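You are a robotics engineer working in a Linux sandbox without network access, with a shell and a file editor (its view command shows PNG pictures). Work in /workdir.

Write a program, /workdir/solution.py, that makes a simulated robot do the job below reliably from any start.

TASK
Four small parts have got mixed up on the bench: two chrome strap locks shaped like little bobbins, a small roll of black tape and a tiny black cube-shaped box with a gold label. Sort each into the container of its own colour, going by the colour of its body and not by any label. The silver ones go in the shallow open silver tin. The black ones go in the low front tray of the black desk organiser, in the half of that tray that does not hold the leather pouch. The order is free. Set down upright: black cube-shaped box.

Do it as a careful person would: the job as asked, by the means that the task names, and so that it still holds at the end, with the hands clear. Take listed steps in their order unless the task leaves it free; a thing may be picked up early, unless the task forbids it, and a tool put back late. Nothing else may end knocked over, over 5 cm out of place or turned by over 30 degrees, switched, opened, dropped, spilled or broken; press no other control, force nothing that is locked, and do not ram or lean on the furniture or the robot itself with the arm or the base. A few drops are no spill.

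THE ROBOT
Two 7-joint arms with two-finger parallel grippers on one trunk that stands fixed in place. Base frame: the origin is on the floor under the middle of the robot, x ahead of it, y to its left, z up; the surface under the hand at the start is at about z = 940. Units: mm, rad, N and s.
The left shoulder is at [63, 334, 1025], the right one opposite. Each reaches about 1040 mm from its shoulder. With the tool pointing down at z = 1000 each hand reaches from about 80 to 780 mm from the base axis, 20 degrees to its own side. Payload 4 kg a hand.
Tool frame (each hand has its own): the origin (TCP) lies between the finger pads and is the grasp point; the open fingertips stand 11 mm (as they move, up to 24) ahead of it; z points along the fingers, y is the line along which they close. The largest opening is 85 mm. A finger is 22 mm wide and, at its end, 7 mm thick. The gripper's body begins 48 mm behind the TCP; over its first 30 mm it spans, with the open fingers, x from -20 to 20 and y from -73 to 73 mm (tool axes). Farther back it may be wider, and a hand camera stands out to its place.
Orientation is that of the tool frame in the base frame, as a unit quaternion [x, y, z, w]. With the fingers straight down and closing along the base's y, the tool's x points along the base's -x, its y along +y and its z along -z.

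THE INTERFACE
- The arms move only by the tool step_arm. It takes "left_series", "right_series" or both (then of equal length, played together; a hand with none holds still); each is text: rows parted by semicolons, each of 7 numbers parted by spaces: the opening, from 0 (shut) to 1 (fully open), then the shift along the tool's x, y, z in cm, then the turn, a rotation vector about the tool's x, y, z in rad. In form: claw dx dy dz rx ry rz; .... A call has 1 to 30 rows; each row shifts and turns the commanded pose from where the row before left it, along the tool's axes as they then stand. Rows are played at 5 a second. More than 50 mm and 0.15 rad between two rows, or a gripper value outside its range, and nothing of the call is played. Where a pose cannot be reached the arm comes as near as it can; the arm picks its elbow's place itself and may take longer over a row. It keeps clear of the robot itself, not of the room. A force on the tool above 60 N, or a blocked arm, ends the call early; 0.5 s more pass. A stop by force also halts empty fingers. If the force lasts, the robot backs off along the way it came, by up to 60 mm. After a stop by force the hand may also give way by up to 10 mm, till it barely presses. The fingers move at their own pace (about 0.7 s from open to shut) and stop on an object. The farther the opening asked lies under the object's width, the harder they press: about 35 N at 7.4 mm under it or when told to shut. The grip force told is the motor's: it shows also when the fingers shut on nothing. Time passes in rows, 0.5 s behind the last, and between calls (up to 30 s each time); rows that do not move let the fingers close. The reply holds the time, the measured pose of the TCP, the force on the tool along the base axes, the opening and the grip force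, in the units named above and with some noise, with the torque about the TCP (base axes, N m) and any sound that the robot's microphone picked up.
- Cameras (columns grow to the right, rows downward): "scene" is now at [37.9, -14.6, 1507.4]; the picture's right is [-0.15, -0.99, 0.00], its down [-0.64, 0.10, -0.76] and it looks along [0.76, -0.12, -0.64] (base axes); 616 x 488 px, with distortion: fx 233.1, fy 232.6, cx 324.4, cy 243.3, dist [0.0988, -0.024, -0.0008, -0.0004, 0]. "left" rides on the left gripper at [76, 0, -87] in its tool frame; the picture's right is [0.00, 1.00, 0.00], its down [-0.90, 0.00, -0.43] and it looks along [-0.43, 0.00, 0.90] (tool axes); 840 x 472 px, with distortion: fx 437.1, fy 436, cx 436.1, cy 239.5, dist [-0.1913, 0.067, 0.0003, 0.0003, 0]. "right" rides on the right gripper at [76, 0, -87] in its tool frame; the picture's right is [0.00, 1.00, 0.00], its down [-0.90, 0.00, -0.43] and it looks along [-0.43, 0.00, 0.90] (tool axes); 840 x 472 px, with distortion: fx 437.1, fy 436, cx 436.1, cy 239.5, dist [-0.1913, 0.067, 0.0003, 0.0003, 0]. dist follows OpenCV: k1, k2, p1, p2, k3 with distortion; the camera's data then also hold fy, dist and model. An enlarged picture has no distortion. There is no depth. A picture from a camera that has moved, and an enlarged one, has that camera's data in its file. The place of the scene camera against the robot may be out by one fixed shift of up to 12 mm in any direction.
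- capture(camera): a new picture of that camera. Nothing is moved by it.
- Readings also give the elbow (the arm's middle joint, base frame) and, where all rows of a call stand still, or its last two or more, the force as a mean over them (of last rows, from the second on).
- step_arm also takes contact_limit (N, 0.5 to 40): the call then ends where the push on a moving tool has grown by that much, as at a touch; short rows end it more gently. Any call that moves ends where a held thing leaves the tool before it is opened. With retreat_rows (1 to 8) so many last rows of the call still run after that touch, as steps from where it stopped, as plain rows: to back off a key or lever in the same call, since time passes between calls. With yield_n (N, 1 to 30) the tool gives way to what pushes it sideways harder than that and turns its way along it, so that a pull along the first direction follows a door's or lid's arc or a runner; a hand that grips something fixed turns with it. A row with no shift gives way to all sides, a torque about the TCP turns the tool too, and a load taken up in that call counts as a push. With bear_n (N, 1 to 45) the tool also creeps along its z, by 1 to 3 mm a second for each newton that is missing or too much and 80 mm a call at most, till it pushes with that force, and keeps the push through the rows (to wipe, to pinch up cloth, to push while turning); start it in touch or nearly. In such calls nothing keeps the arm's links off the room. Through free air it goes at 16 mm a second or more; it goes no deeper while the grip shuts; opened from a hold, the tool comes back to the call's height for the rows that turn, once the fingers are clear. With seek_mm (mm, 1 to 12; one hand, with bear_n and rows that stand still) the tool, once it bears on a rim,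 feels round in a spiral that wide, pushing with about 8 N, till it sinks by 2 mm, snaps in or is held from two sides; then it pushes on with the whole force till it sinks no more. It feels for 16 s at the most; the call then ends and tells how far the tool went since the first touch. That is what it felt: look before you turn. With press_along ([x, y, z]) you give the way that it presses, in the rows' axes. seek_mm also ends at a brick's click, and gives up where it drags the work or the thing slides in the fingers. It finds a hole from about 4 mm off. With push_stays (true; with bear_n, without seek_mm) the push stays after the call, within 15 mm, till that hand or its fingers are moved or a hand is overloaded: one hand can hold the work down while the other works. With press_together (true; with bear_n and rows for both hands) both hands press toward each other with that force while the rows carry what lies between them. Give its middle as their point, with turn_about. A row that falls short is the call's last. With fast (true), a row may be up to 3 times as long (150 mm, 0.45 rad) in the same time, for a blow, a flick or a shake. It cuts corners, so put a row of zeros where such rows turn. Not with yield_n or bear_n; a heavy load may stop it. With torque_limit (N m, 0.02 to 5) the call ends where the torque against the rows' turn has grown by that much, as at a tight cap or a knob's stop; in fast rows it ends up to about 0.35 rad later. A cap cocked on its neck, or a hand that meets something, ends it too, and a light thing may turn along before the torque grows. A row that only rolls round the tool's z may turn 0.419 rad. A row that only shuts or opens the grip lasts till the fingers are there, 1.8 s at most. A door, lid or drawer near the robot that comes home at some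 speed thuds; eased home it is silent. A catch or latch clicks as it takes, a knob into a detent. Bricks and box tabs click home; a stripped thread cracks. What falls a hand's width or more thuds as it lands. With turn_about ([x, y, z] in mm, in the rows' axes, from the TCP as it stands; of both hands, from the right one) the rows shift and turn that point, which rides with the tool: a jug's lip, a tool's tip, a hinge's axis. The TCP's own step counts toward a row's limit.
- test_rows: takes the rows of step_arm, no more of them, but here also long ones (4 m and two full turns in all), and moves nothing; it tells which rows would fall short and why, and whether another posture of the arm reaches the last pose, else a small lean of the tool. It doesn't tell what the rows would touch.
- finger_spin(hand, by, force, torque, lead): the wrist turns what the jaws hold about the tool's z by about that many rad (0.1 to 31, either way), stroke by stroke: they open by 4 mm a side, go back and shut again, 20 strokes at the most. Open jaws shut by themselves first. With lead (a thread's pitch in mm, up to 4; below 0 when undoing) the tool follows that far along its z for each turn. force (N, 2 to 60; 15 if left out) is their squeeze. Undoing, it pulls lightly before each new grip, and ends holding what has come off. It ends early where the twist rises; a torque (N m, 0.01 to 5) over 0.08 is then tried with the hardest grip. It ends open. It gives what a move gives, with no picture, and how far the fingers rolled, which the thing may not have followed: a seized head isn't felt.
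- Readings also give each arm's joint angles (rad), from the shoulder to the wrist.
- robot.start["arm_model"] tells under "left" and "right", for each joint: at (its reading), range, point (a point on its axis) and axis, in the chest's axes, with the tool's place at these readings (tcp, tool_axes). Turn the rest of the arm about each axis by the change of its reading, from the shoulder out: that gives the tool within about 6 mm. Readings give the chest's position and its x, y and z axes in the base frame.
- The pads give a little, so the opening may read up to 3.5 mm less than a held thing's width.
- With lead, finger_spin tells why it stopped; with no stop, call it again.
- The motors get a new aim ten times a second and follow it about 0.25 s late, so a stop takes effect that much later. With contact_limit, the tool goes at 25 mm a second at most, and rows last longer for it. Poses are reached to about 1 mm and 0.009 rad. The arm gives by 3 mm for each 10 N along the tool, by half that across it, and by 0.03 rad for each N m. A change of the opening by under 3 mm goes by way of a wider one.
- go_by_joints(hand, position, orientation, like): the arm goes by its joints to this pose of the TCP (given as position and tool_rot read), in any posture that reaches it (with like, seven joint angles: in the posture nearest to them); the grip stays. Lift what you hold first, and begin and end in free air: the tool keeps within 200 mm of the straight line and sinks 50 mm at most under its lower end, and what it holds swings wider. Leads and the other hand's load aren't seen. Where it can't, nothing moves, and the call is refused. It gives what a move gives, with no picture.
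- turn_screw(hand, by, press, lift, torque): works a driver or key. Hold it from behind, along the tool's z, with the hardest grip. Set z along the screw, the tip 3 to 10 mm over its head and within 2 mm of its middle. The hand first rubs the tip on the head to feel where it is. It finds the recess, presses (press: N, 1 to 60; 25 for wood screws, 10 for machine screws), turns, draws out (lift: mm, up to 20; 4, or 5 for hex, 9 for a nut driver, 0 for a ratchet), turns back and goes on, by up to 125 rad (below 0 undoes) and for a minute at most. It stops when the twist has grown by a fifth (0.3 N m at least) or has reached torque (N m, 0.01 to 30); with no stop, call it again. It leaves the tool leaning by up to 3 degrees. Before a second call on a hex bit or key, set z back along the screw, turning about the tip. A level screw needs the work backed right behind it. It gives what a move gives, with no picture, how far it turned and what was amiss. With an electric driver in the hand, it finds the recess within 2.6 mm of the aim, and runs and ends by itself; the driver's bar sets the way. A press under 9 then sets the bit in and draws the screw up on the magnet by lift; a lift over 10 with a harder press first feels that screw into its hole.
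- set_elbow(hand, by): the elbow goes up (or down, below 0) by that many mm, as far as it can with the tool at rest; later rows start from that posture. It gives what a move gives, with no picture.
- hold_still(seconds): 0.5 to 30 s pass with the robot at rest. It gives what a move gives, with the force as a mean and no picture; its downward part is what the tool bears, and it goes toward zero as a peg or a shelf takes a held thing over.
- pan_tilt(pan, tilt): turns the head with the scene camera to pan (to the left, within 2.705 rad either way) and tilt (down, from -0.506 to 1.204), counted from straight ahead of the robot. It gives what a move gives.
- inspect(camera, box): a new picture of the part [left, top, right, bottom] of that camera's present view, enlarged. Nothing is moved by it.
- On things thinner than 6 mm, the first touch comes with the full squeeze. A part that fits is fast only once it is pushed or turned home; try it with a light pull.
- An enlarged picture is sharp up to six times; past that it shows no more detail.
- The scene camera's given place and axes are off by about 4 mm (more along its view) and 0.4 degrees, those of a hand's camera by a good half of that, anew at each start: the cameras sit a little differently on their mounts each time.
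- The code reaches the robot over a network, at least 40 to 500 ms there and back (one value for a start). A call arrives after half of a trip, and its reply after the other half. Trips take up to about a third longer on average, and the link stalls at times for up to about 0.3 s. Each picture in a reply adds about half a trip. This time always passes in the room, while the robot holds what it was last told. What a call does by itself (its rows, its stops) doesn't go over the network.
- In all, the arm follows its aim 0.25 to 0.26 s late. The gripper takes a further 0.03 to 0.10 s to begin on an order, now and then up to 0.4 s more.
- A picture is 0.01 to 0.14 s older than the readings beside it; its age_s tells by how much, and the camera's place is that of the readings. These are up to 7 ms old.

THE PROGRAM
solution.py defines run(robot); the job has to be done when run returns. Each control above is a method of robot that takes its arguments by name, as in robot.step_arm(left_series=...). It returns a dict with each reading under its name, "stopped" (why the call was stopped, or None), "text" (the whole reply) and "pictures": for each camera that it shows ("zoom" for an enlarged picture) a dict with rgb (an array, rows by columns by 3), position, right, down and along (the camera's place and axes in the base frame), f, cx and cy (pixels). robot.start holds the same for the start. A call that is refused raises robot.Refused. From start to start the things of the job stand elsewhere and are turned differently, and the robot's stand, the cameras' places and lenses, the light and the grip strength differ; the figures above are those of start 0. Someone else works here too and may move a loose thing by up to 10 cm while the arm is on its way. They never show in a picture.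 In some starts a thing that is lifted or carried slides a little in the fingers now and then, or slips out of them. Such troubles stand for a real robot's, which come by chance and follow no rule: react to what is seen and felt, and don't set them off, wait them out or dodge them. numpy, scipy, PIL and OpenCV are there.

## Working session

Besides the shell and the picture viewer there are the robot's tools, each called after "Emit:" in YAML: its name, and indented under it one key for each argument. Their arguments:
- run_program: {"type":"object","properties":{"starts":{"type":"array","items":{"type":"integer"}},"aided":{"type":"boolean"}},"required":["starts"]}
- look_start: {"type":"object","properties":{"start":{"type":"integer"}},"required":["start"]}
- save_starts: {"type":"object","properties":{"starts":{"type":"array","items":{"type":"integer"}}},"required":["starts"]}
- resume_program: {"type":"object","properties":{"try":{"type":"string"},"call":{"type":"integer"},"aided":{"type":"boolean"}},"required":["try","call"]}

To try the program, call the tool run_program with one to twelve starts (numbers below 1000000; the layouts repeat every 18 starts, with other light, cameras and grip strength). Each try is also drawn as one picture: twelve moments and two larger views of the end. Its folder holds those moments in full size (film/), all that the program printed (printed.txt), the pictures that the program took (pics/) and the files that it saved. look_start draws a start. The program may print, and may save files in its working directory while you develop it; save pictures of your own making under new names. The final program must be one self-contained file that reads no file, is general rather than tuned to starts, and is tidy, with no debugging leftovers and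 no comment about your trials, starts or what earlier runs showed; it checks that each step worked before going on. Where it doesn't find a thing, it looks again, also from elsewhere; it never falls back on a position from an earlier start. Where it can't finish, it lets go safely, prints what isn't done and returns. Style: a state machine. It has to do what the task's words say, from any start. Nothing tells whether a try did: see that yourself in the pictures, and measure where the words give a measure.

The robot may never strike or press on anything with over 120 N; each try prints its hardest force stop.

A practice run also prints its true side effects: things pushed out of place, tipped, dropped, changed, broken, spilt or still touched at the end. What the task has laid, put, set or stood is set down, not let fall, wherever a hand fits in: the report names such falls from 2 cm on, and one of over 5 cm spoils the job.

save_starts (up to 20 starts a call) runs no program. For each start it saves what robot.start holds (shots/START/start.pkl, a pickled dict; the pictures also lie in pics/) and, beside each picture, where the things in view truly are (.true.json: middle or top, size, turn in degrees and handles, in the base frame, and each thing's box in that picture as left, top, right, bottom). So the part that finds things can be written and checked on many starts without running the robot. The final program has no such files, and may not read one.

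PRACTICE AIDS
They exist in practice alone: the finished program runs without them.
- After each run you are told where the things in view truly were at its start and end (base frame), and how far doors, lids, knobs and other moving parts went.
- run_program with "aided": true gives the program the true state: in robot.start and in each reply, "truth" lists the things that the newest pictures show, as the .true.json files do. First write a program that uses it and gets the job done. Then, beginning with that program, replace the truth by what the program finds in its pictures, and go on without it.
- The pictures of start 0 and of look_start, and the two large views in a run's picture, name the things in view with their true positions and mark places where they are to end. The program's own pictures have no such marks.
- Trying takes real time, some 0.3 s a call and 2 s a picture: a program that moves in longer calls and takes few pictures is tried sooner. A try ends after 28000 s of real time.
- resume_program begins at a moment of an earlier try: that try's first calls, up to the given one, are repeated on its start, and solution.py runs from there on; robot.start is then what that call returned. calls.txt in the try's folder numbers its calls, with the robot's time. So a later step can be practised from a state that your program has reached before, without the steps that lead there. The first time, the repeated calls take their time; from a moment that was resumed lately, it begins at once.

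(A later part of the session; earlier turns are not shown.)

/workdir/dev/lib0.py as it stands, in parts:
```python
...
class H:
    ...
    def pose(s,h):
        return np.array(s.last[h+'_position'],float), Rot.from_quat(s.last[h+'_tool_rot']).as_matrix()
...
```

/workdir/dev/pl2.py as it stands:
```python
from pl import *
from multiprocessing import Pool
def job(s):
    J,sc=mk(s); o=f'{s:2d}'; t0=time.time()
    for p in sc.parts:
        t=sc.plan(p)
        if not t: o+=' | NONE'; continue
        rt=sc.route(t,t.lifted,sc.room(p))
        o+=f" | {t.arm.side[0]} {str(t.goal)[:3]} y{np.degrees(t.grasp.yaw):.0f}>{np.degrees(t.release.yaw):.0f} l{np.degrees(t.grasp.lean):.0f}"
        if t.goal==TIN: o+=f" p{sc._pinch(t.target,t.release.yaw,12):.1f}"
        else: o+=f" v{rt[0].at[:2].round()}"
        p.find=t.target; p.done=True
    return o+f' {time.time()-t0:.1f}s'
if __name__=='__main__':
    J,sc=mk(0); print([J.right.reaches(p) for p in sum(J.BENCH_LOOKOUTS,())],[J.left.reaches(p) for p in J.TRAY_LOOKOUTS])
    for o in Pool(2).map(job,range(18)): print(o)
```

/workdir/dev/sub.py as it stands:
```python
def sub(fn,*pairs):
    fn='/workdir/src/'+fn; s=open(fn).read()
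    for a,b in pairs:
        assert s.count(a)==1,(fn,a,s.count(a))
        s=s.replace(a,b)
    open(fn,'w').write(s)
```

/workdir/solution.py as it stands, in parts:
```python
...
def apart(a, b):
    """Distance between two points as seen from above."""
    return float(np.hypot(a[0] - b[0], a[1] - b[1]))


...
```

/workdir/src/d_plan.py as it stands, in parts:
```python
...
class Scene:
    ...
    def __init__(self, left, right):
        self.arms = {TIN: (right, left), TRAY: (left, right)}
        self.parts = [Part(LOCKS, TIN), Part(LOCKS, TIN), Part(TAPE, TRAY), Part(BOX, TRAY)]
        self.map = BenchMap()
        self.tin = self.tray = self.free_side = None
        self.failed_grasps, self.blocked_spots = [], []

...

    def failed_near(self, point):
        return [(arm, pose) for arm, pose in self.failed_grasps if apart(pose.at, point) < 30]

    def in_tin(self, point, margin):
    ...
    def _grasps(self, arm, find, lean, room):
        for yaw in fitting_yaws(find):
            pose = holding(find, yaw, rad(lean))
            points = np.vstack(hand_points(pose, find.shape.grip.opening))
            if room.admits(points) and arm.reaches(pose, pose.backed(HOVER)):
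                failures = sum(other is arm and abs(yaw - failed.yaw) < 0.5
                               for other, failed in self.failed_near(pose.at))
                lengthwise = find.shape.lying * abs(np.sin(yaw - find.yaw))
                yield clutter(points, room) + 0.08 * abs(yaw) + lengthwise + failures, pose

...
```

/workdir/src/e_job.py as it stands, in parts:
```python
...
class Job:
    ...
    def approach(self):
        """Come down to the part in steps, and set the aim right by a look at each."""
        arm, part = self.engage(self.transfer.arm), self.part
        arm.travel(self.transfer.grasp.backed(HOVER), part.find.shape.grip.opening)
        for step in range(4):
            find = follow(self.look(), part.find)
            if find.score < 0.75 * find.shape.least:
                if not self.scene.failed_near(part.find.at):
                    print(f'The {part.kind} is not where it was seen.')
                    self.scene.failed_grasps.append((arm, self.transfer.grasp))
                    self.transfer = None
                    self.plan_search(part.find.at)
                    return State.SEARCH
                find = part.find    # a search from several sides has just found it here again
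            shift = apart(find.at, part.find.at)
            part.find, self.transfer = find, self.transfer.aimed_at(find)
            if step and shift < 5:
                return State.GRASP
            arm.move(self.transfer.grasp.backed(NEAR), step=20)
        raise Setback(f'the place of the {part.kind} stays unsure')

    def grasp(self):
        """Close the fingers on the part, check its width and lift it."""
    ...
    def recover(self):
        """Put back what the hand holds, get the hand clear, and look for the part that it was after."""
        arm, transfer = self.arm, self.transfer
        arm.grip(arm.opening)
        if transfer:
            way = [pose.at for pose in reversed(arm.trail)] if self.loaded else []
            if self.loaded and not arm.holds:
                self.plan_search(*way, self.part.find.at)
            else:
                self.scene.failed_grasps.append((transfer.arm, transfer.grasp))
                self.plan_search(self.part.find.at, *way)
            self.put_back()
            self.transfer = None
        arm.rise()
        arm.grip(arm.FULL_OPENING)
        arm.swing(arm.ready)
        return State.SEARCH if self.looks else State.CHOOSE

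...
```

View /tmp/m1.png

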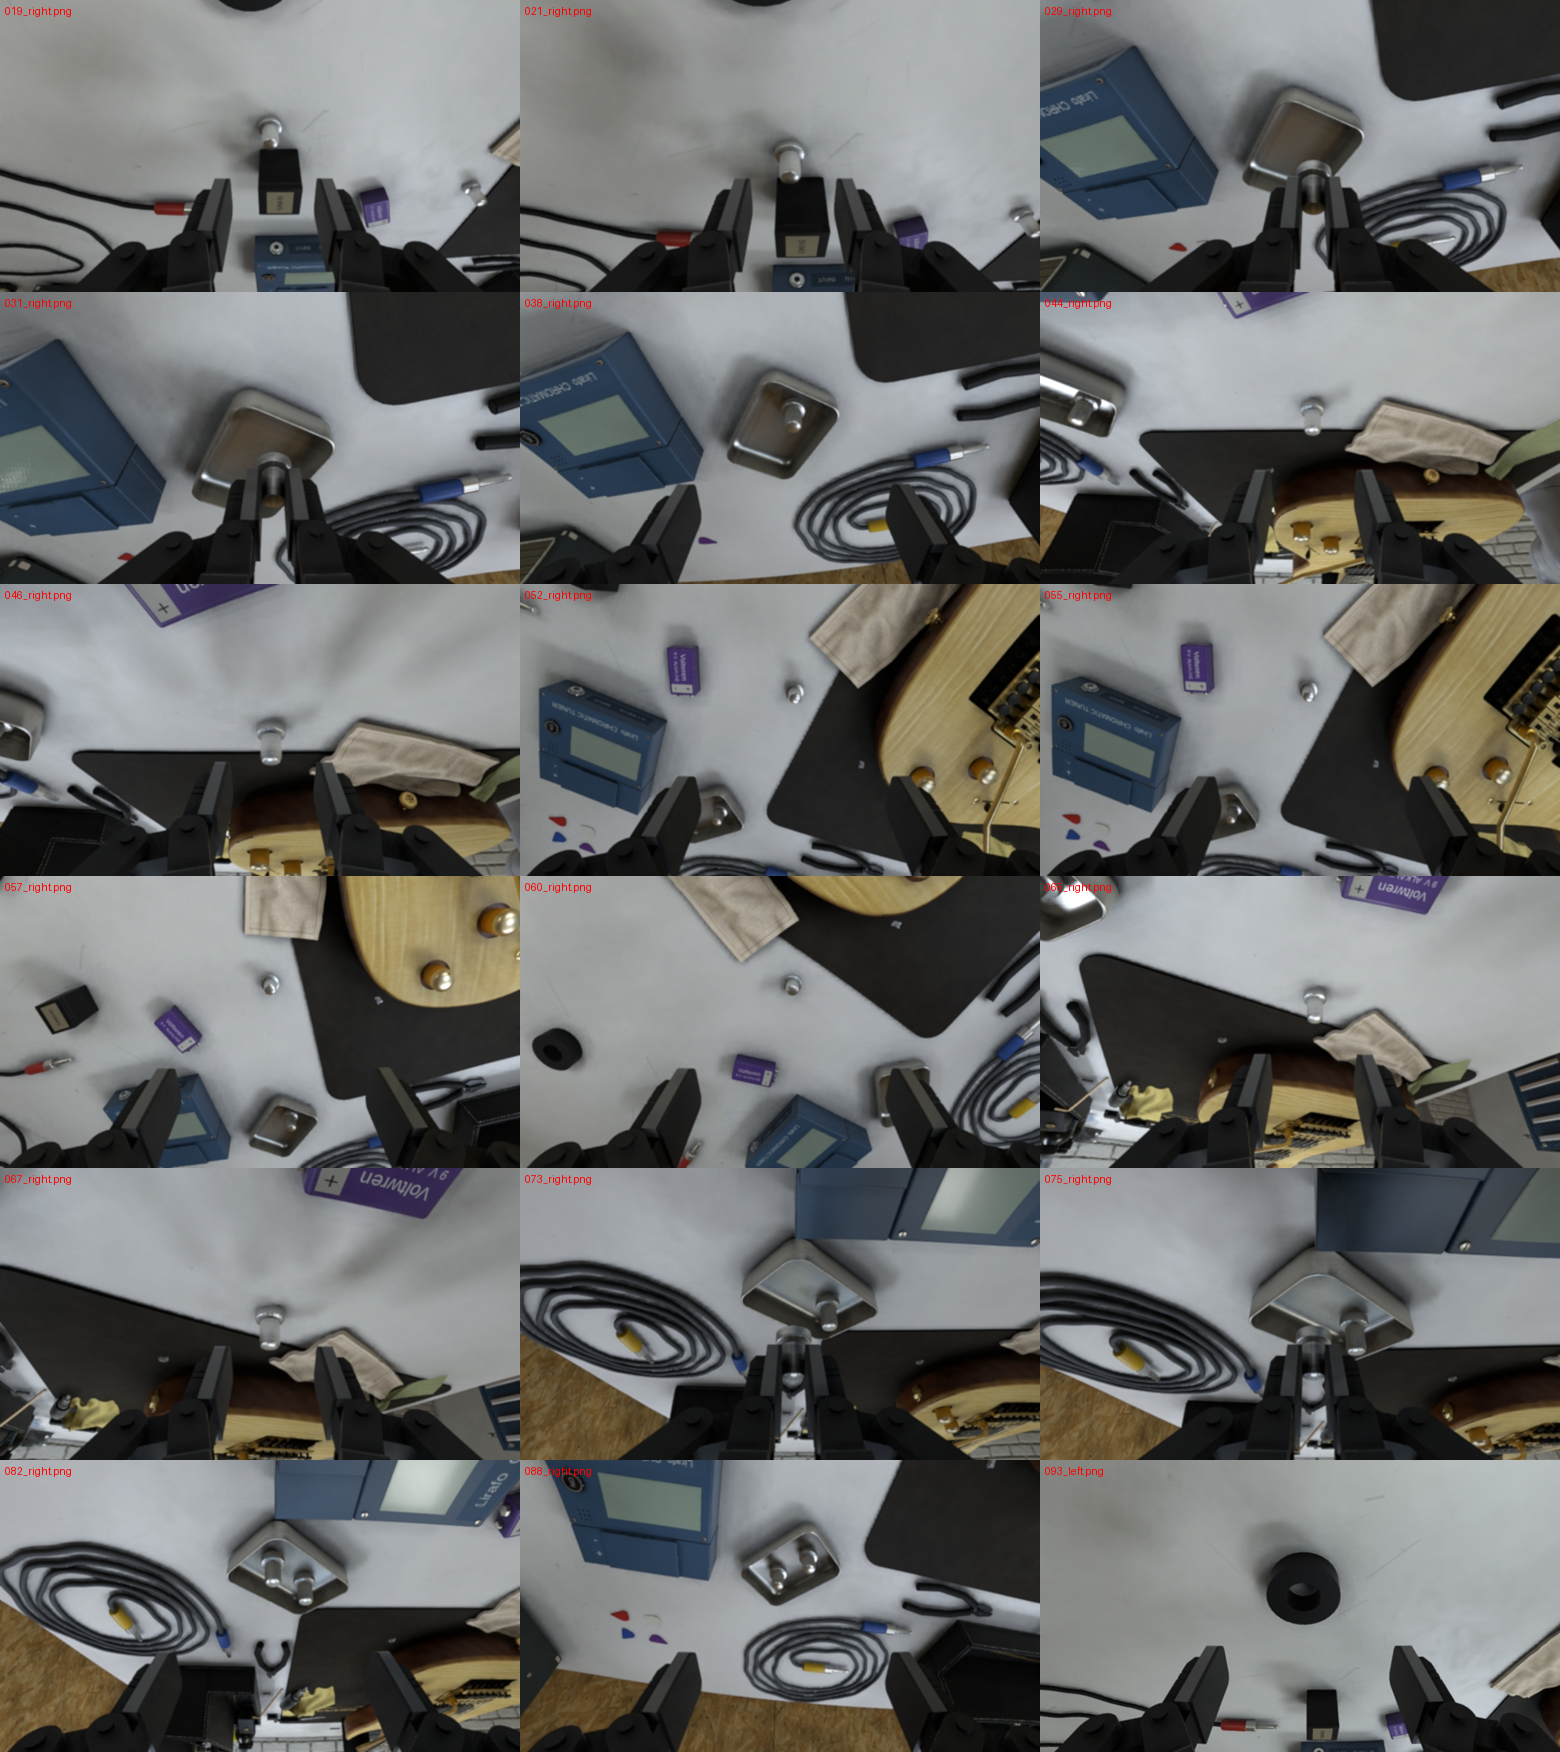

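View /tmp/m2.png

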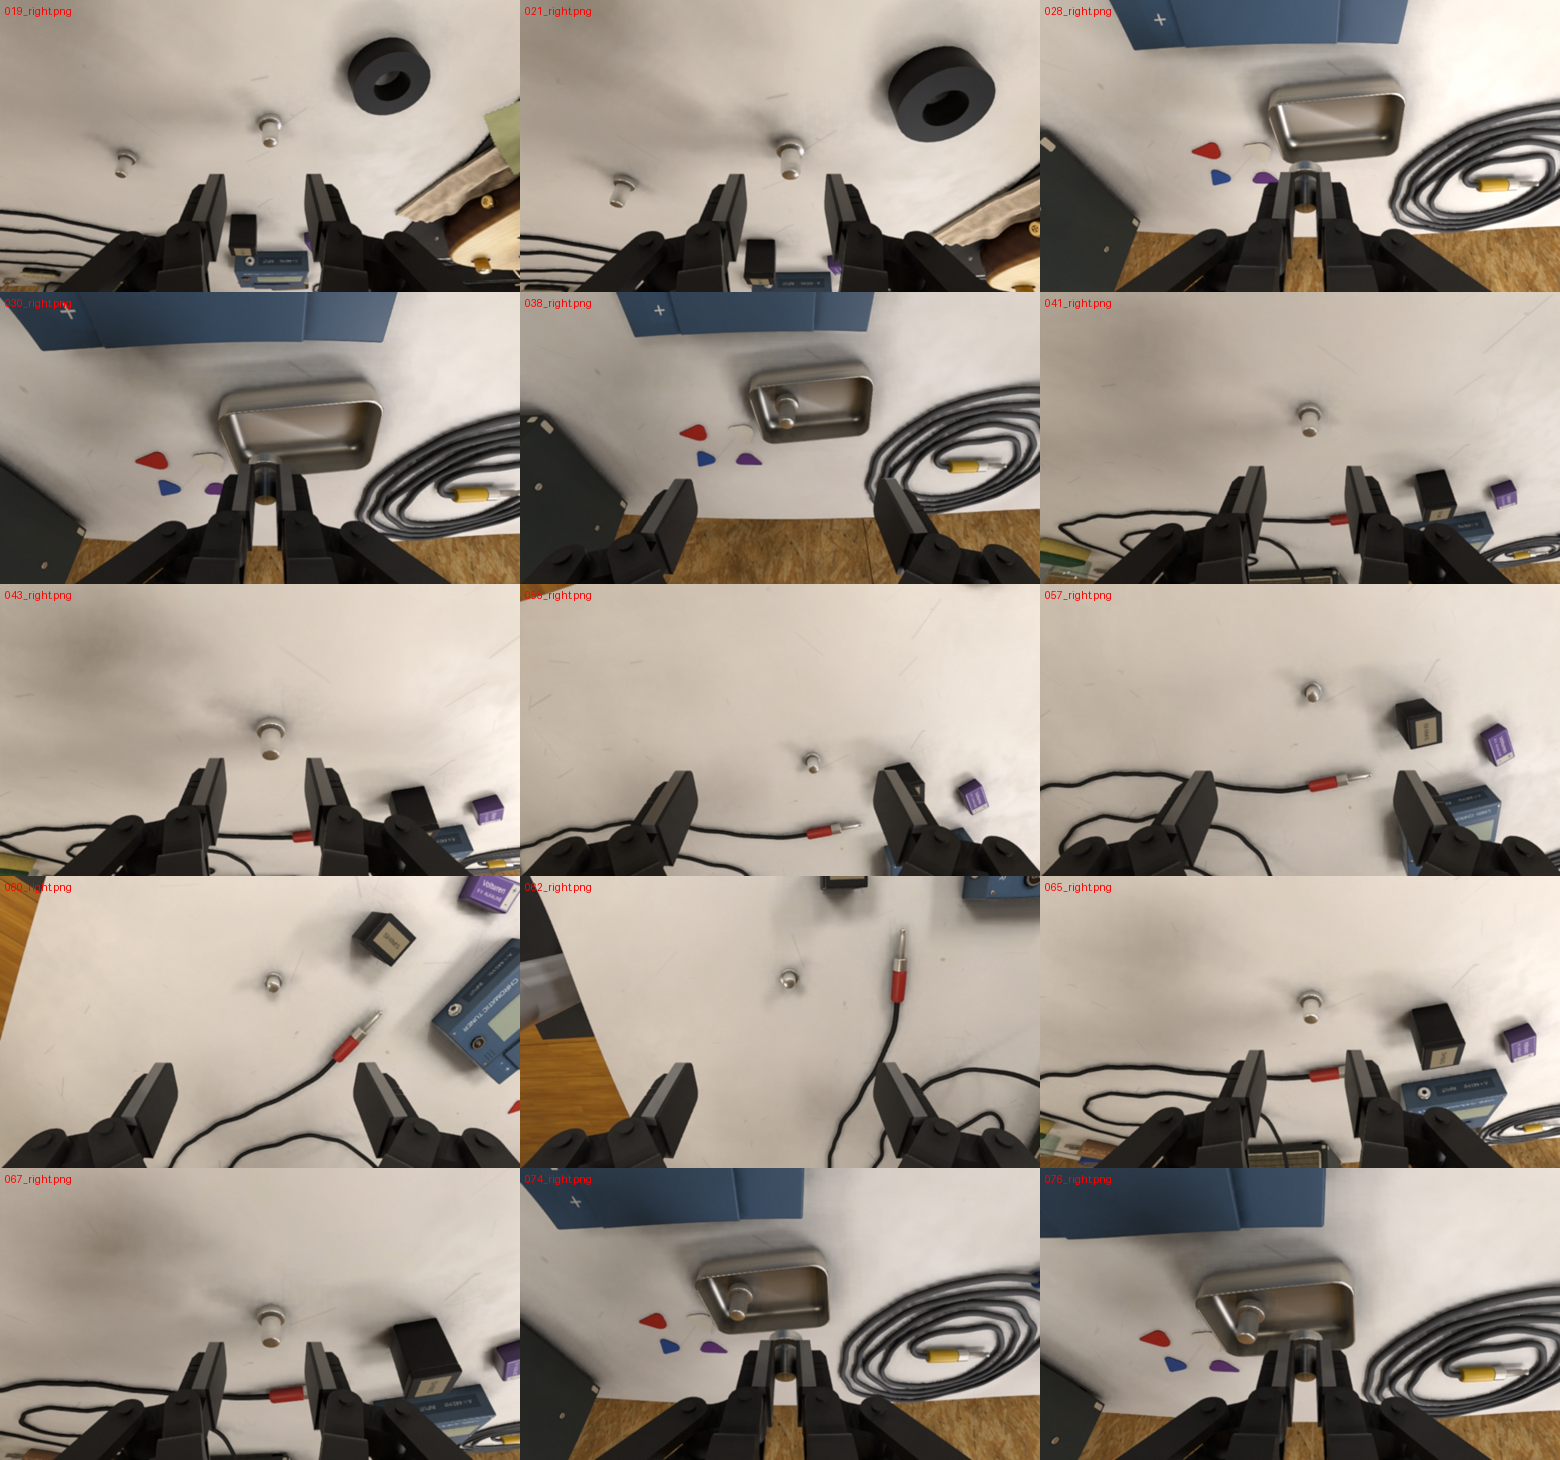

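```bash
cd /workdir; cp solution.py /tmp/solution_028.py; cp -r src /tmp/src_028; grep -n "failed_" src/*.py dev/trace.py dev/stress.py dev/pl2.py; cd dev; python3 - <<'E'
from sub import sub
sub('d_plan.py',
("""        self.failed_grasps, self.blocked_spots = [], []""","""        self.failed_transfers, self.blocked_spots = [], []"""),
("""    def failed_near(self, point):
        return [(arm, pose) for arm, pose in self.failed_grasps if apart(pose.at, point) < 30]
""","""    def failed_on(self, find):
        \"\"\"The transfers that have failed on a part in this place and stance.\"\"\"
        return [failed for failed in self.failed_transfers
                if apart(failed.source.at, find.at) < 30 and failed.source.shape.lying == find.shape.lying]
"""),
("""                failures = sum(other is arm and abs(yaw - failed.yaw) < 0.5
                               for other, failed in self.failed_near(pose.at))
""","""                failures = sum(failed.arm is arm and abs(yaw - failed.grasp.yaw) < 0.5
                               for failed in self.failed_on(find))
"""))
sub('e_job.py',
("if not self.scene.failed_near(part.find.at):","if not self.scene.failed_on(part.find):"),
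("self.scene.failed_grasps.append((arm, self.transfer.grasp))","self.scene.failed_transfers.append(self.transfer)"),
("self.scene.failed_grasps.append((transfer.arm, transfer.grasp))","self.scene.failed_transfers.append(transfer)"))
E
cd ..; dev/mk.sh; diff /tmp/solution_028.py solution.py; python3 -m pyflakes solution.py 2>&1 | head; awk 'length>120' solution.py | wc -l; grep -niE "start [0-9]|trial|debug|truth|earlier run|todo|open\(" solution.py
```

```text
src/d_plan.py:79:        self.failed_grasps, self.blocked_spots = [], []
src/d_plan.py:92:    def failed_near(self, point):
src/d_plan.py:93:        return [(arm, pose) for arm, pose in self.failed_grasps if apart(pose.at, point) < 30]
src/d_plan.py:205:                               for other, failed in self.failed_near(pose.at))
src/e_job.py:109:                if not self.scene.failed_near(part.find.at):
src/e_job.py:111:                    self.scene.failed_grasps.append((arm, self.transfer.grasp))
src/e_job.py:206:                self.scene.failed_grasps.append((transfer.arm, transfer.grasp))
1312 solution.py
776c776
<         self.failed_grasps, self.blocked_spots = [], []
---
>         self.failed_transfers, self.blocked_spots = [], []
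789,790c789,792
<     def failed_near(self, point):
<         return [(arm, pose) for arm, pose in self.failed_grasps if apart(pose.at, point) < 30]
---
>     def failed_on(self, find):
>         """The transfers that have failed on a part in this place and stance."""
>         return [failed for failed in self.failed_transfers
>                 if apart(failed.source.at, find.at) < 30 and failed.source.shape.lying == find.shape.lying]
901,902c903,904
<                 failures = sum(other is arm and abs(yaw - failed.yaw) < 0.5
<                                for other, failed in self.failed_near(pose.at))
---
>                 failures = sum(failed.arm is arm and abs(yaw - failed.grasp.yaw) < 0.5
>                                for failed in self.failed_on(find))
1077c1079
<                 if not self.scene.failed_near(part.find.at):
---
>                 if not self.scene.failed_on(part.find):
1079c1081
<                     self.scene.failed_grasps.append((arm, self.transfer.grasp))
---
>                     self.scene.failed_transfers.append(self.transfer)
1174c1176
<                 self.scene.failed_grasps.append((transfer.arm, transfer.grasp))
---
>                 self.scene.failed_transfers.append(transfer)
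python3.13: No module named pyflakes
0
```

Emit:
run_program:
  starts: [136,144,145,146,147,148,149,150,151,152,153,154]

```text
start 136: the program ran to its end; ended at 150 s after 79 calls; force stops 0; side effects: none; picture: runs/029_start136/film.png
truly, at the start (base frame, mm): chrome strap lock middle [556.0, -17.0, 952.0], turned -10.0 degrees; pick tin middle [706.0, 11.0, 950.0], turned 54.0 degrees; chrome strap lock middle [234.0, -140.0, 952.0], turned 171.0 degrees; roll of black tape middle [316.0, -222.0, 949.0], turned 147.0 degrees; organiser front tray top [766.0, 310.0, 944.0], turned 0.0 degrees; black shim box middle [470.0, -170.0, 959.0], turned 0.0 degrees; seventh string fine tuner middle [368.0, 188.0, 1011.0], turned to -0.0 degrees (shut -900.0, open 900.0); sixth string fine tuner middle [378.0, 187.0, 1010.0], turned to -0.0 degrees (shut -900.0, open 900.0); fifth string fine tuner middle [389.0, 186.0, 1010.0], turned to -0.0 degrees (shut -900.0, open 900.0); fourth string fine tuner middle [399.0, 185.0, 1010.0], turned to -0.0 degrees (shut -900.0, open 900.0); third string fine tuner middle [410.0, 184.0, 1010.0], turned to -0.0 degrees (shut -900.0, open 900.0); second string fine tuner middle [420.0, 182.0, 1010.0], turned to -0.0 degrees (shut -900.0, open 900.0); first string fine tuner middle [431.0, 181.0, 1011.0], turned to -0.0 degrees (shut -900.0, open 900.0); floating bridge middle [401.0, 207.0, 1002.0], turned to 0.0 degrees (shut 0.0, open 11.0); strap button middle [393.0, 108.0, 966.0], turned to -0.0 degrees (shut 0.0, open 360.0); ribbed cream cloth middle [399.0, 78.0, 949.0], its own corners [[340.0, 120.0, 956.0], [478.0, 86.0, 947.0], [456.0, 24.0, 945.0], [320.0, 75.0, 946.0]], 92% lying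 open
truly, at the end (base frame, mm): chrome strap lock middle [696.0, -10.0, 956.0], turned 80.0 degrees; pick tin middle [706.0, 10.0, 950.0], turned 54.0 degrees; chrome strap lock middle [717.0, 20.0, 956.0], turned 172.0 degrees; roll of black tape middle [766.0, 348.0, 957.0], turned 147.0 degrees; organiser front tray top [766.0, 310.0, 944.0], turned 0.0 degrees; black shim box middle [768.0, 290.0, 967.0], turned 0.0 degrees; tremolo arm middle [506.0, 222.0, 1040.0], turned to 0.1 degrees (shut 0.0, open -100.0); electric guitar middle [427.0, 596.0, 1024.0], turned -4.0 degrees; guitar volume knob middle [485.0, 214.0, 1009.0], turned to 0.0 degrees (shut 0.0, open 300.0); floating bridge middle [401.0, 207.0, 1002.0], turned to 0.0 degrees (shut 0.0, open 11.0); high e string middle [453.0, 541.0, 1055.0], slid to -0.0 (shut 0.0, open 3.0); high b string middle [444.0, 542.0, 1055.0], slid to -0.0 (shut 0.0, open 3.0); third string middle [436.0, 543.0, 1055.0], slid to -0.0 (shut 0.0, open 3.0); fourth string middle [427.0, 543.0, 1055.0], slid to -0.0 (shut 0.0, open 3.0); guitar tone knob middle [519.0, 168.0, 1004.0], turned to 300.0 degrees (shut 0.0, open 300.0); fifth string middle [418.0, 544.0, 1055.0], slid to -0.0 (shut 0.0, open 3.0)
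truly, parts that move: seventh string fine tuner turns from -900 (shut) to 900 (open) degrees: -0 at the start, -0 to -0 on the way, -0 at the end; sixth string fine tuner turns from -900 (shut) to 900 (open) degrees: -0 at the start, -0 to -0 on the way, -0 at the end; fifth string fine tuner turns from -900 (shut) to 900 (open) degrees: -0 at the start, -0 to -0 on the way, -0 at the end; fourth string fine tuner turns from -900 (shut) to 900 (open) degrees: -0 at the start, -0 to -0 on the way, -0 at the end; third string fine tuner turns from -900 (shut) to 900 (open) degrees: -0 at the start, -0 to -0 on the way, -0 at the end; second string fine tuner turns from -900 (shut) to 900 (open) degrees: -0 at the start, -0 to -0 on the way, -0 at the end; first string fine tuner turns from -900 (shut) to 900 (open) degrees: -0 at the start, -0 to -0 on the way, -0 at the end; floating bridge turns from 0 (shut) to 11 (open) degrees: 0 at the start, 0 to 0 on the way, 0 at the end
All four parts are in their containers.

start 144: the program ran to its end; ended at 177 s after 79 calls; force stops 0; side effects: none; picture: runs/029_start144/film.png
truly, at the start (base frame, mm): chrome strap lock middle [302.0, -126.0, 952.0], turned -149.0 degrees; pick tin middle [558.0, -22.0, 950.0], turned -1.0 degrees; chrome strap lock middle [427.0, -81.0, 952.0], turned 67.0 degrees; roll of black tape middle [317.0, -263.0, 949.0], turned 43.0 degrees; organiser front tray top [766.0, 260.0, 944.0], turned 0.0 degrees; black shim box middle [470.0, -220.0, 959.0], turned 0.0 degrees; seventh string fine tuner middle [368.0, 138.0, 1011.0], turned to -0.0 degrees (shut -900.0, open 900.0); sixth string fine tuner middle [378.0, 137.0, 1010.0], turned to -0.0 degrees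 (shut -900.0, open 900.0); fifth string fine tuner middle [389.0, 136.0, 1010.0], turned to -0.0 degrees (shut -900.0, open 900.0); fourth string fine tuner middle [399.0, 135.0, 1010.0], turned to -0.0 degrees (shut -900.0, open 900.0); third string fine tuner middle [410.0, 134.0, 1010.0], turned to -0.0 degrees (shut -900.0, open 900.0); second string fine tuner middle [420.0, 132.0, 1010.0], turned to -0.0 degrees (shut -900.0, open 900.0); first string fine tuner middle [431.0, 131.0, 1011.0], turned to -0.0 degrees (shut -900.0, open 900.0); floating bridge middle [401.0, 157.0, 1002.0], turned to 0.0 degrees (shut 0.0, open 11.0); tremolo arm middle [506.0, 172.0, 1040.0], turned to 0.1 degrees (shut 0.0, open -100.0); guitar volume knob middle [485.0, 164.0, 1009.0], turned to 0.0 degrees (shut 0.0, open 300.0)
truly, at the end (base frame, mm): chrome strap lock middle [576.0, -26.0, 956.0], turned -148.0 degrees; pick tin middle [558.0, -23.0, 950.0], turned 0.0 degrees; chrome strap lock middle [542.0, -29.0, 956.0], turned 68.0 degrees; roll of black tape middle [767.0, 305.0, 957.0], turned 43.0 degrees; organiser front tray top [766.0, 260.0, 944.0], turned 0.0 degrees; black shim box middle [771.0, 247.0, 967.0], turned 0.0 degrees; high e string middle [453.0, 491.0, 1055.0], slid to -0.0 (shut 0.0, open 3.0); electric guitar middle [427.0, 546.0, 1024.0], turned -4.0 degrees; high b string middle [444.0, 492.0, 1055.0], slid to -0.0 (shut 0.0, open 3.0); third string middle [436.0, 493.0, 1055.0], slid to -0.0 (shut 0.0, open 3.0); tremolo arm middle [506.0, 172.0, 1040.0], turned to 0.1 degrees (shut 0.0, open -100.0); fourth string middle [427.0, 493.0, 1055.0], slid to -0.0 (shut 0.0, open 3.0); fifth string middle [418.0, 494.0, 1055.0], slid to -0.0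 (shut 0.0, open 3.0); low e string middle [410.0, 494.0, 1055.0], slid to -0.0 (shut 0.0, open 3.0); low b string middle [401.0, 495.0, 1055.0], slid to -0.0 (shut 0.0, open 3.0); guitar volume knob middle [485.0, 164.0, 1009.0], turned to 0.0 degrees (shut 0.0, open 300.0)
truly, parts that move: seventh string fine tuner turns from -900 (shut) to 900 (open) degrees: -0 at the start, -0 to -0 on the way, -0 at the end; sixth string fine tuner turns from -900 (shut) to 900 (open) degrees: -0 at the start, -0 to -0 on the way, -0 at the end; fifth string fine tuner turns from -900 (shut) to 900 (open) degrees: -0 at the start, -0 to -0 on the way, -0 at the end; fourth string fine tuner turns from -900 (shut) to 900 (open) degrees: -0 at the start, -0 to -0 on the way, -0 at the end; third string fine tuner turns from -900 (shut) to 900 (open) degrees: -0 at the start, -0 to -0 on the way, -0 at the end; second string fine tuner turns from -900 (shut) to 900 (open) degrees: -0 at the start, -0 to -0 on the way, -0 at the end; first string fine tuner turns from -900 (shut) to 900 (open) degrees: -0 at the start, -0 to -0 on the way, -0 at the end; floating bridge turns from 0 (shut) to 11 (open) degrees: 0 at the start, 0 to 0 on the way, 0 at the end
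All four parts are in their containers.

start 145: the program ran to its end; ended at 150 s after 79 calls; force stops 0; side effects: none; picture: runs/029_start145/film.png
truly, at the start (base frame, mm): chrome strap lock middle [261.0, -125.0, 952.0], turned -92.0 degrees; pick tin middle [521.0, -92.0, 950.0], turned 169.0 degrees; chrome strap lock middle [190.0, -331.0, 952.0], turned 22.0 degrees; roll of black tape middle [332.0, -137.0, 949.0], turned 100.0 degrees; organiser front tray top [716.0, 210.0, 944.0], turned 0.0 degrees; black shim box middle [420.0, -270.0, 959.0], turned 0.0 degrees; first string fine tuner middle [381.0, 81.0, 1011.0], turned to -0.0 degrees (shut -900.0, open 900.0); second string fine tuner middle [370.0, 82.0, 1010.0], turned to -0.0 degrees (shut -900.0, open 900.0); tremolo arm middle [456.0, 122.0, 1040.0], turned to 0.1 degrees (shut 0.0, open -100.0); third string fine tuner middle [360.0, 84.0, 1010.0], turned to -0.0 degrees (shut -900.0, open 900.0); fourth string fine tuner middle [349.0, 85.0, 1010.0], turned to -0.0 degrees (shut -900.0, open 900.0); fifth string fine tuner middle [339.0, 86.0, 1010.0], turned to -0.0 degrees (shut -900.0, open 900.0); sixth string fine tuner middle [328.0, 87.0, 1010.0], turned to -0.0 degrees (shut -900.0, open 900.0); seventh string fine tuner middle [318.0, 88.0, 1011.0], turned to -0.0 degrees (shut -900.0, open 900.0); floating bridge middle [351.0, 107.0, 1002.0], turned to 0.0 degrees (shut 0.0, open 11.0); guitar volume knob middle [435.0, 114.0, 1009.0], turned to 0.0 degrees (shut 0.0, open 300.0)
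truly, at the end (base frame, mm): chrome strap lock middle [503.0, -93.0, 956.0], turned -92.0 degrees; pick tin middle [521.0, -93.0, 950.0], turned 169.0 degrees; chrome strap lock middle [538.0, -95.0, 956.0], turned 34.0 degrees; roll of black tape middle [715.0, 247.0, 957.0], turned 98.0 degrees; organiser front tray top [716.0, 210.0, 944.0], turned 0.0 degrees; black shim box middle [714.0, 190.0, 967.0], turned -1.0 degrees; high e string middle [403.0, 441.0, 1055.0], slid to -0.0 (shut 0.0, open 3.0); high b string middle [394.0, 442.0, 1055.0], slid to -0.0 (shut 0.0, open 3.0); third string middle [386.0, 443.0, 1055.0], slid to -0.0 (shut 0.0, open 3.0); fourth string middle [377.0, 443.0, 1055.0], slid to -0.0 (shut 0.0, open 3.0); fifth string middle [368.0, 444.0, 1055.0], slid to -0.0 (shut 0.0, open 3.0); low e string middle [360.0, 444.0, 1055.0], slid to -0.0 (shut 0.0, open 3.0); low b string middle [351.0, 445.0, 1055.0], slid to -0.0 (shut 0.0, open 3.0); electric guitar middle [377.0, 496.0, 1024.0], turned -4.0 degrees; tremolo arm middle [456.0, 122.0, 1040.0], turned to 0.1 degrees (shut 0.0, open -100.0); pickup switch middle [463.0, 142.0, 1014.0], turned to 30.0 degrees (shut -30.0, open 30.0)
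truly, parts that move: first string fine tuner turns from -900 (shut) to 900 (open) degrees: -0 at the start, -0 to -0 on the way, -0 at the end; second string fine tuner turns from -900 (shut) to 900 (open) degrees: -0 at the start, -0 to -0 on the way, -0 at the end; tremolo arm turns from 0 (shut) to -100 (open) degrees: 0.1 at the start, 0.1 to 0.1 on the way, 0.1 at the end; third string fine tuner turns from -900 (shut) to 900 (open) degrees: -0 at the start, -0 to -0 on the way, -0 at the end; fourth string fine tuner turns from -900 (shut) to 900 (open) degrees: -0 at the start, -0 to -0 on the way, -0 at the end; fifth string fine tuner turns from -900 (shut) to 900 (open) degrees: -0 at the start, -0 to -0 on the way, -0 at the end; sixth string fine tuner turns from -900 (shut) to 900 (open) degrees: -0 at the start, -0 to -0 on the way, -0 at the end; seventh string fine tuner turns from -900 (shut) to 900 (open) degrees: -0 at the start, -0 to -0 on the way, -0 at the end
All four parts are in their containers.

start 146: the program ran to its end; ended at 147 s after 80 calls; force stops 0; side effects: none; picture: runs/029_start146/film.png
truly, at the start (base frame, mm): chrome strap lock middle [344.0, -217.0, 952.0], turned 41.0 degrees; pick tin middle [711.0, -129.0, 950.0], turned -175.0 degrees; chrome strap lock middle [336.0, -294.0, 952.0], turned -134.0 degrees; roll of black tape middle [274.0, -268.0, 949.0], turned 111.0 degrees; organiser front tray top [766.0, 210.0, 944.0], turned 0.0 degrees; black shim box middle [470.0, -270.0, 959.0], turned 0.0 degrees; tremolo arm middle [506.0, 122.0, 1040.0], turned to 0.1 degrees (shut 0.0, open -100.0); first string fine tuner middle [431.0, 81.0, 1011.0], turned to -0.0 degrees (shut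 -900.0, open 900.0); second string fine tuner middle [420.0, 82.0, 1010.0], turned to -0.0 degrees (shut -900.0, open 900.0); third string fine tuner middle [410.0, 84.0, 1010.0], turned to -0.0 degrees (shut -900.0, open 900.0); fourth string fine tuner middle [399.0, 85.0, 1010.0], turned to -0.0 degrees (shut -900.0, open 900.0); guitar tone knob middle [519.0, 68.0, 1004.0], turned to 300.0 degrees (shut 0.0, open 300.0); fifth string fine tuner middle [389.0, 86.0, 1010.0], turned to -0.0 degrees (shut -900.0, open 900.0); guitar volume knob middle [485.0, 114.0, 1009.0], turned to 0.0 degrees (shut 0.0, open 300.0); sixth string fine tuner middle [378.0, 87.0, 1010.0], turned to -0.0 degrees (shut -900.0, open 900.0); black shim box lid middle [470.0, -270.0, 981.0], turned 0.0 degrees
truly, at the end (base frame, mm): chrome strap lock middle [697.0, -131.0, 956.0], turned 41.0 degrees; pick tin middle [711.0, -129.0, 950.0], turned -175.0 degrees; chrome strap lock middle [728.0, -127.0, 956.0], turned -74.0 degrees; roll of black tape middle [765.0, 246.0, 957.0], turned 111.0 degrees; organiser front tray top [766.0, 210.0, 944.0], turned 0.0 degrees; black shim box middle [770.0, 188.0, 967.0], turned 0.0 degrees; high e string middle [453.0, 441.0, 1055.0], slid to -0.0 (shut 0.0, open 3.0); high b string middle [444.0, 442.0, 1055.0], slid to -0.0 (shut 0.0, open 3.0); third string middle [436.0, 443.0, 1055.0], slid to -0.0 (shut 0.0, open 3.0); fourth string middle [427.0, 443.0, 1055.0], slid to -0.0 (shut 0.0, open 3.0); fifth string middle [418.0, 444.0, 1055.0], slid to -0.0 (shut 0.0, open 3.0); low e string middle [410.0, 444.0, 1055.0], slid to -0.0 (shut 0.0, open 3.0); low b string middle [401.0, 445.0, 1055.0], slid to -0.0 (shut 0.0, open 3.0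); electric guitar middle [427.0, 496.0, 1024.0], turned -4.0 degrees; tremolo arm middle [506.0, 122.0, 1040.0], turned to 0.1 degrees (shut 0.0, open -100.0); rubber work mat middle [444.0, 341.0, 941.0], turned 0.0 degrees
truly, parts that move: tremolo arm turns from 0 (shut) to -100 (open) degrees: 0.1 at the start, 0.1 to 0.1 on the way, 0.1 at the end; first string fine tuner turns from -900 (shut) to 900 (open) degrees: -0 at the start, -0 to -0 on the way, -0 at the end; second string fine tuner turns from -900 (shut) to 900 (open) degrees: -0 at the start, -0 to -0 on the way, -0 at the end; third string fine tuner turns from -900 (shut) to 900 (open) degrees: -0 at the start, -0 to -0 on the way, -0 at the end; fourth string fine tuner turns from -900 (shut) to 900 (open) degrees: -0 at the start, -0 to -0 on the way, -0 at the end; guitar tone knob turns from 0 (shut) to 300 (open) degrees: 300 at the start, 300 to 300 on the way, 300 at the end; fifth string fine tuner turns from -900 (shut) to 900 (open) degrees: -0 at the start, -0 to -0 on the way, -0 at the end; guitar volume knob turns from 0 (shut) to 300 (open) degrees: 0 at the start, 0 to 0 on the way, 0 at the end
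All four parts are in their containers.

start 147: the program ran to its end; ended at 152 s after 80 calls; force stops 0; side effects: none; picture: runs/029_start147/film.png
truly, at the start (base frame, mm): chrome strap lock middle [540.0, -88.0, 952.0], turned 22.0 degrees; pick tin middle [643.0, -93.0, 950.0], turned -10.0 degrees; chrome strap lock middle [299.0, -390.0, 952.0], turned 159.0 degrees; roll of black tape middle [377.0, -339.0, 949.0], turned -17.0 degrees; organiser front tray top [766.0, 210.0, 944.0], turned 0.0 degrees; black shim box middle [470.0, -270.0, 959.0], turned 0.0 degrees; tremolo arm middle [506.0, 122.0, 1040.0], turned to 0.1 degrees (shut 0.0, open -100.0); first string fine tuner middle [431.0, 81.0, 1011.0], turned to -0.0 degrees (shut -900.0, open 900.0); second string fine tuner middle [420.0, 82.0, 1010.0], turned to -0.0 degrees (shut -900.0, open 900.0); third string fine tuner middle [410.0, 84.0, 1010.0], turned to -0.0 degrees (shut -900.0, open 900.0); fourth string fine tuner middle [399.0, 85.0, 1010.0], turned to -0.0 degrees (shut -900.0, open 900.0); guitar tone knob middle [519.0, 68.0, 1004.0], turned to 300.0 degrees (shut 0.0, open 300.0); fifth string fine tuner middle [389.0, 86.0, 1010.0], turned to -0.0 degrees (shut -900.0, open 900.0); guitar volume knob middle [485.0, 114.0, 1009.0], turned to 0.0 degrees (shut 0.0, open 300.0); sixth string fine tuner middle [378.0, 87.0, 1010.0], turned to -0.0 degrees (shut -900.0, open 900.0); black shim box lid middle [470.0, -270.0, 981.0], turned 0.0 degrees
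truly, at the end (base frame, mm): chrome strap lock middle [658.0, -94.0, 956.0], turned 53.0 degrees; pick tin middle [643.0, -93.0, 950.0], turned -10.0 degrees; chrome strap lock middle [625.0, -92.0, 956.0], turned 175.0 degrees; roll of black tape middle [765.0, 249.0, 957.0], turned 27.0 degrees; organiser front tray top [766.0, 210.0, 944.0], turned 0.0 degrees; black shim box middle [765.0, 189.0, 967.0], turned -1.0 degrees; high e string middle [453.0, 441.0, 1055.0], slid to -0.0 (shut 0.0, open 3.0); high b string middle [444.0, 442.0, 1055.0], slid to -0.0 (shut 0.0, open 3.0); third string middle [436.0, 443.0, 1055.0], slid to -0.0 (shut 0.0, open 3.0); fourth string middle [427.0, 443.0, 1055.0], slid to -0.0 (shut 0.0, open 3.0); fifth string middle [418.0, 444.0, 1055.0], slid to -0.0 (shut 0.0, open 3.0); low e string middle [410.0, 444.0, 1055.0], slid to -0.0 (shut 0.0, open 3.0); low b string middle [401.0, 445.0, 1055.0], slid to -0.0 (shut 0.0, open 3.0); electric guitar middle [427.0, 496.0, 1024.0], turned -4.0 degrees; tremolo arm middle [506.0, 122.0, 1040.0], turned to 0.1 degrees (shut 0.0, open -100.0); pickup switch middle [513.0, 142.0, 1014.0], turned to 30.0 degrees (shut -30.0, open 30.0)
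truly, parts that move: tremolo arm turns from 0 (shut) to -100 (open) degrees: 0.1 at the start, 0.1 to 0.1 on the way, 0.1 at the end; first string fine tuner turns from -900 (shut) to 900 (open) degrees: -0 at the start, -0 to -0 on the way, -0 at the end; second string fine tuner turns from -900 (shut) to 900 (open) degrees: -0 at the start, -0 to -0 on the way, -0 at the end; third string fine tuner turns from -900 (shut) to 900 (open) degrees: -0 at the start, -0 to -0 on the way, -0 at the end; fourth string fine tuner turns from -900 (shut) to 900 (open) degrees: -0 at the start, -0 to -0 on the way, -0 at the end; guitar tone knob turns from 0 (shut) to 300 (open) degrees: 300 at the start, 300 to 300 on the way, 300 at the end; fifth string fine tuner turns from -900 (shut) to 900 (open) degrees: -0 at the start, -0 to -0 on the way, -0 at the end; guitar volume knob turns from 0 (shut) to 300 (open) degrees: 0 at the start, 0 to 0 on the way, 0 at the end
All four parts are in their containers.

start 148: the program ran to its end; ended at 154 s after 78 calls; force stops 0; side effects: none; picture: runs/029_start148/film.png
truly, at the start (base frame, mm): chrome strap lock middle [327.0, -174.0, 952.0], turned -146.0 degrees; pick tin middle [644.0, -96.0, 950.0], turned -28.0 degrees; chrome strap lock middle [353.0, -263.0, 952.0], turned -78.0 degrees; roll of black tape middle [255.0, -118.0, 949.0], turned 37.0 degrees; organiser front tray top [716.0, 210.0, 944.0], turned 0.0 degrees; black shim box middle [420.0, -270.0, 959.0], turned 0.0 degrees; tremolo arm middle [456.0, 122.0, 1040.0], turned to 0.1 degrees (shut 0.0, open -100.0); guitar tone knob middle [469.0, 68.0, 1004.0], turned to 300.0 degrees (shut 0.0, open 300.0); guitar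 volume knob middle [435.0, 114.0, 1009.0], turned to 0.0 degrees (shut 0.0, open 300.0); first string fine tuner middle [381.0, 81.0, 1011.0], turned to -0.0 degrees (shut -900.0, open 900.0); pickup switch middle [463.0, 142.0, 1014.0], turned to 30.0 degrees (shut -30.0, open 30.0); second string fine tuner middle [370.0, 82.0, 1010.0], turned to -0.0 degrees (shut -900.0, open 900.0); third string fine tuner middle [360.0, 84.0, 1010.0], turned to -0.0 degrees (shut -900.0, open 900.0); fourth string fine tuner middle [349.0, 85.0, 1010.0], turned to -0.0 degrees (shut -900.0, open 900.0); floating bridge middle [351.0, 107.0, 1002.0], turned to 0.0 degrees (shut 0.0, open 11.0); black shim box lid middle [420.0, -270.0, 981.0], turned 0.0 degrees
truly, at the end (base frame, mm): chrome strap lock middle [660.0, -104.0, 956.0], turned -146.0 degrees; pick tin middle [644.0, -96.0, 950.0], turned -28.0 degrees; chrome strap lock middle [630.0, -92.0, 956.0], turned -78.0 degrees; roll of black tape middle [717.0, 246.0, 957.0], turned 7.0 degrees; organiser front tray top [716.0, 210.0, 944.0], turned 0.0 degrees; black shim box middle [717.0, 189.0, 967.0], turned 0.0 degrees; high e string middle [403.0, 441.0, 1055.0], slid to -0.0 (shut 0.0, open 3.0); high b string middle [394.0, 442.0, 1055.0], slid to -0.0 (shut 0.0, open 3.0); third string middle [386.0, 443.0, 1055.0], slid to -0.0 (shut 0.0, open 3.0); fourth string middle [377.0, 443.0, 1055.0], slid to -0.0 (shut 0.0, open 3.0); fifth string middle [368.0, 444.0, 1055.0], slid to -0.0 (shut 0.0, open 3.0); low e string middle [360.0, 444.0, 1055.0], slid to -0.0 (shut 0.0, open 3.0); low b string middle [351.0, 445.0, 1055.0], slid to -0.0 (shut 0.0, open 3.0); electric guitar middle [377.0, 496.0, 1024.0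], turned -4.0 degrees; tremolo arm middle [456.0, 122.0, 1040.0], turned to 0.1 degrees (shut 0.0, open -100.0); yellow polishing cloth middle [574.0, 380.0, 952.0], its own corners [[538.0, 528.0, 946.0], [539.0, 231.0, 945.0], [595.0, 256.0, 961.0], [623.0, 534.0, 946.0]], 80% lying open
truly, parts that move: tremolo arm turns from 0 (shut) to -100 (open) degrees: 0.1 at the start, 0.1 to 0.1 on the way, 0.1 at the end; guitar tone knob turns from 0 (shut) to 300 (open) degrees: 300 at the start, 300 to 300 on the way, 300 at the end; guitar volume knob turns from 0 (shut) to 300 (open) degrees: 0 at the start, 0 to 0 on the way, 0 at the end; first string fine tuner turns from -900 (shut) to 900 (open) degrees: -0 at the start, -0 to -0 on the way, -0 at the end; pickup switch turns from -30 (shut) to 30 (open) degrees: 30 at the start, 30 to 30 on the way, 30 at the end; second string fine tuner turns from -900 (shut) to 900 (open) degrees: -0 at the start, -0 to -0 on the way, -0 at the end; third string fine tuner turns from -900 (shut) to 900 (open) degrees: -0 at the start, -0 to -0 on the way, -0 at the end; fourth string fine tuner turns from -900 (shut) to 900 (open) degrees: -0 at the start, -0 to -0 on the way, -0 at the end
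All four parts are in their containers.

start 149: the program ran to its end; ended at 193 s after 96 calls; force stops 0; side effects: none; picture: runs/029_start149/film.png
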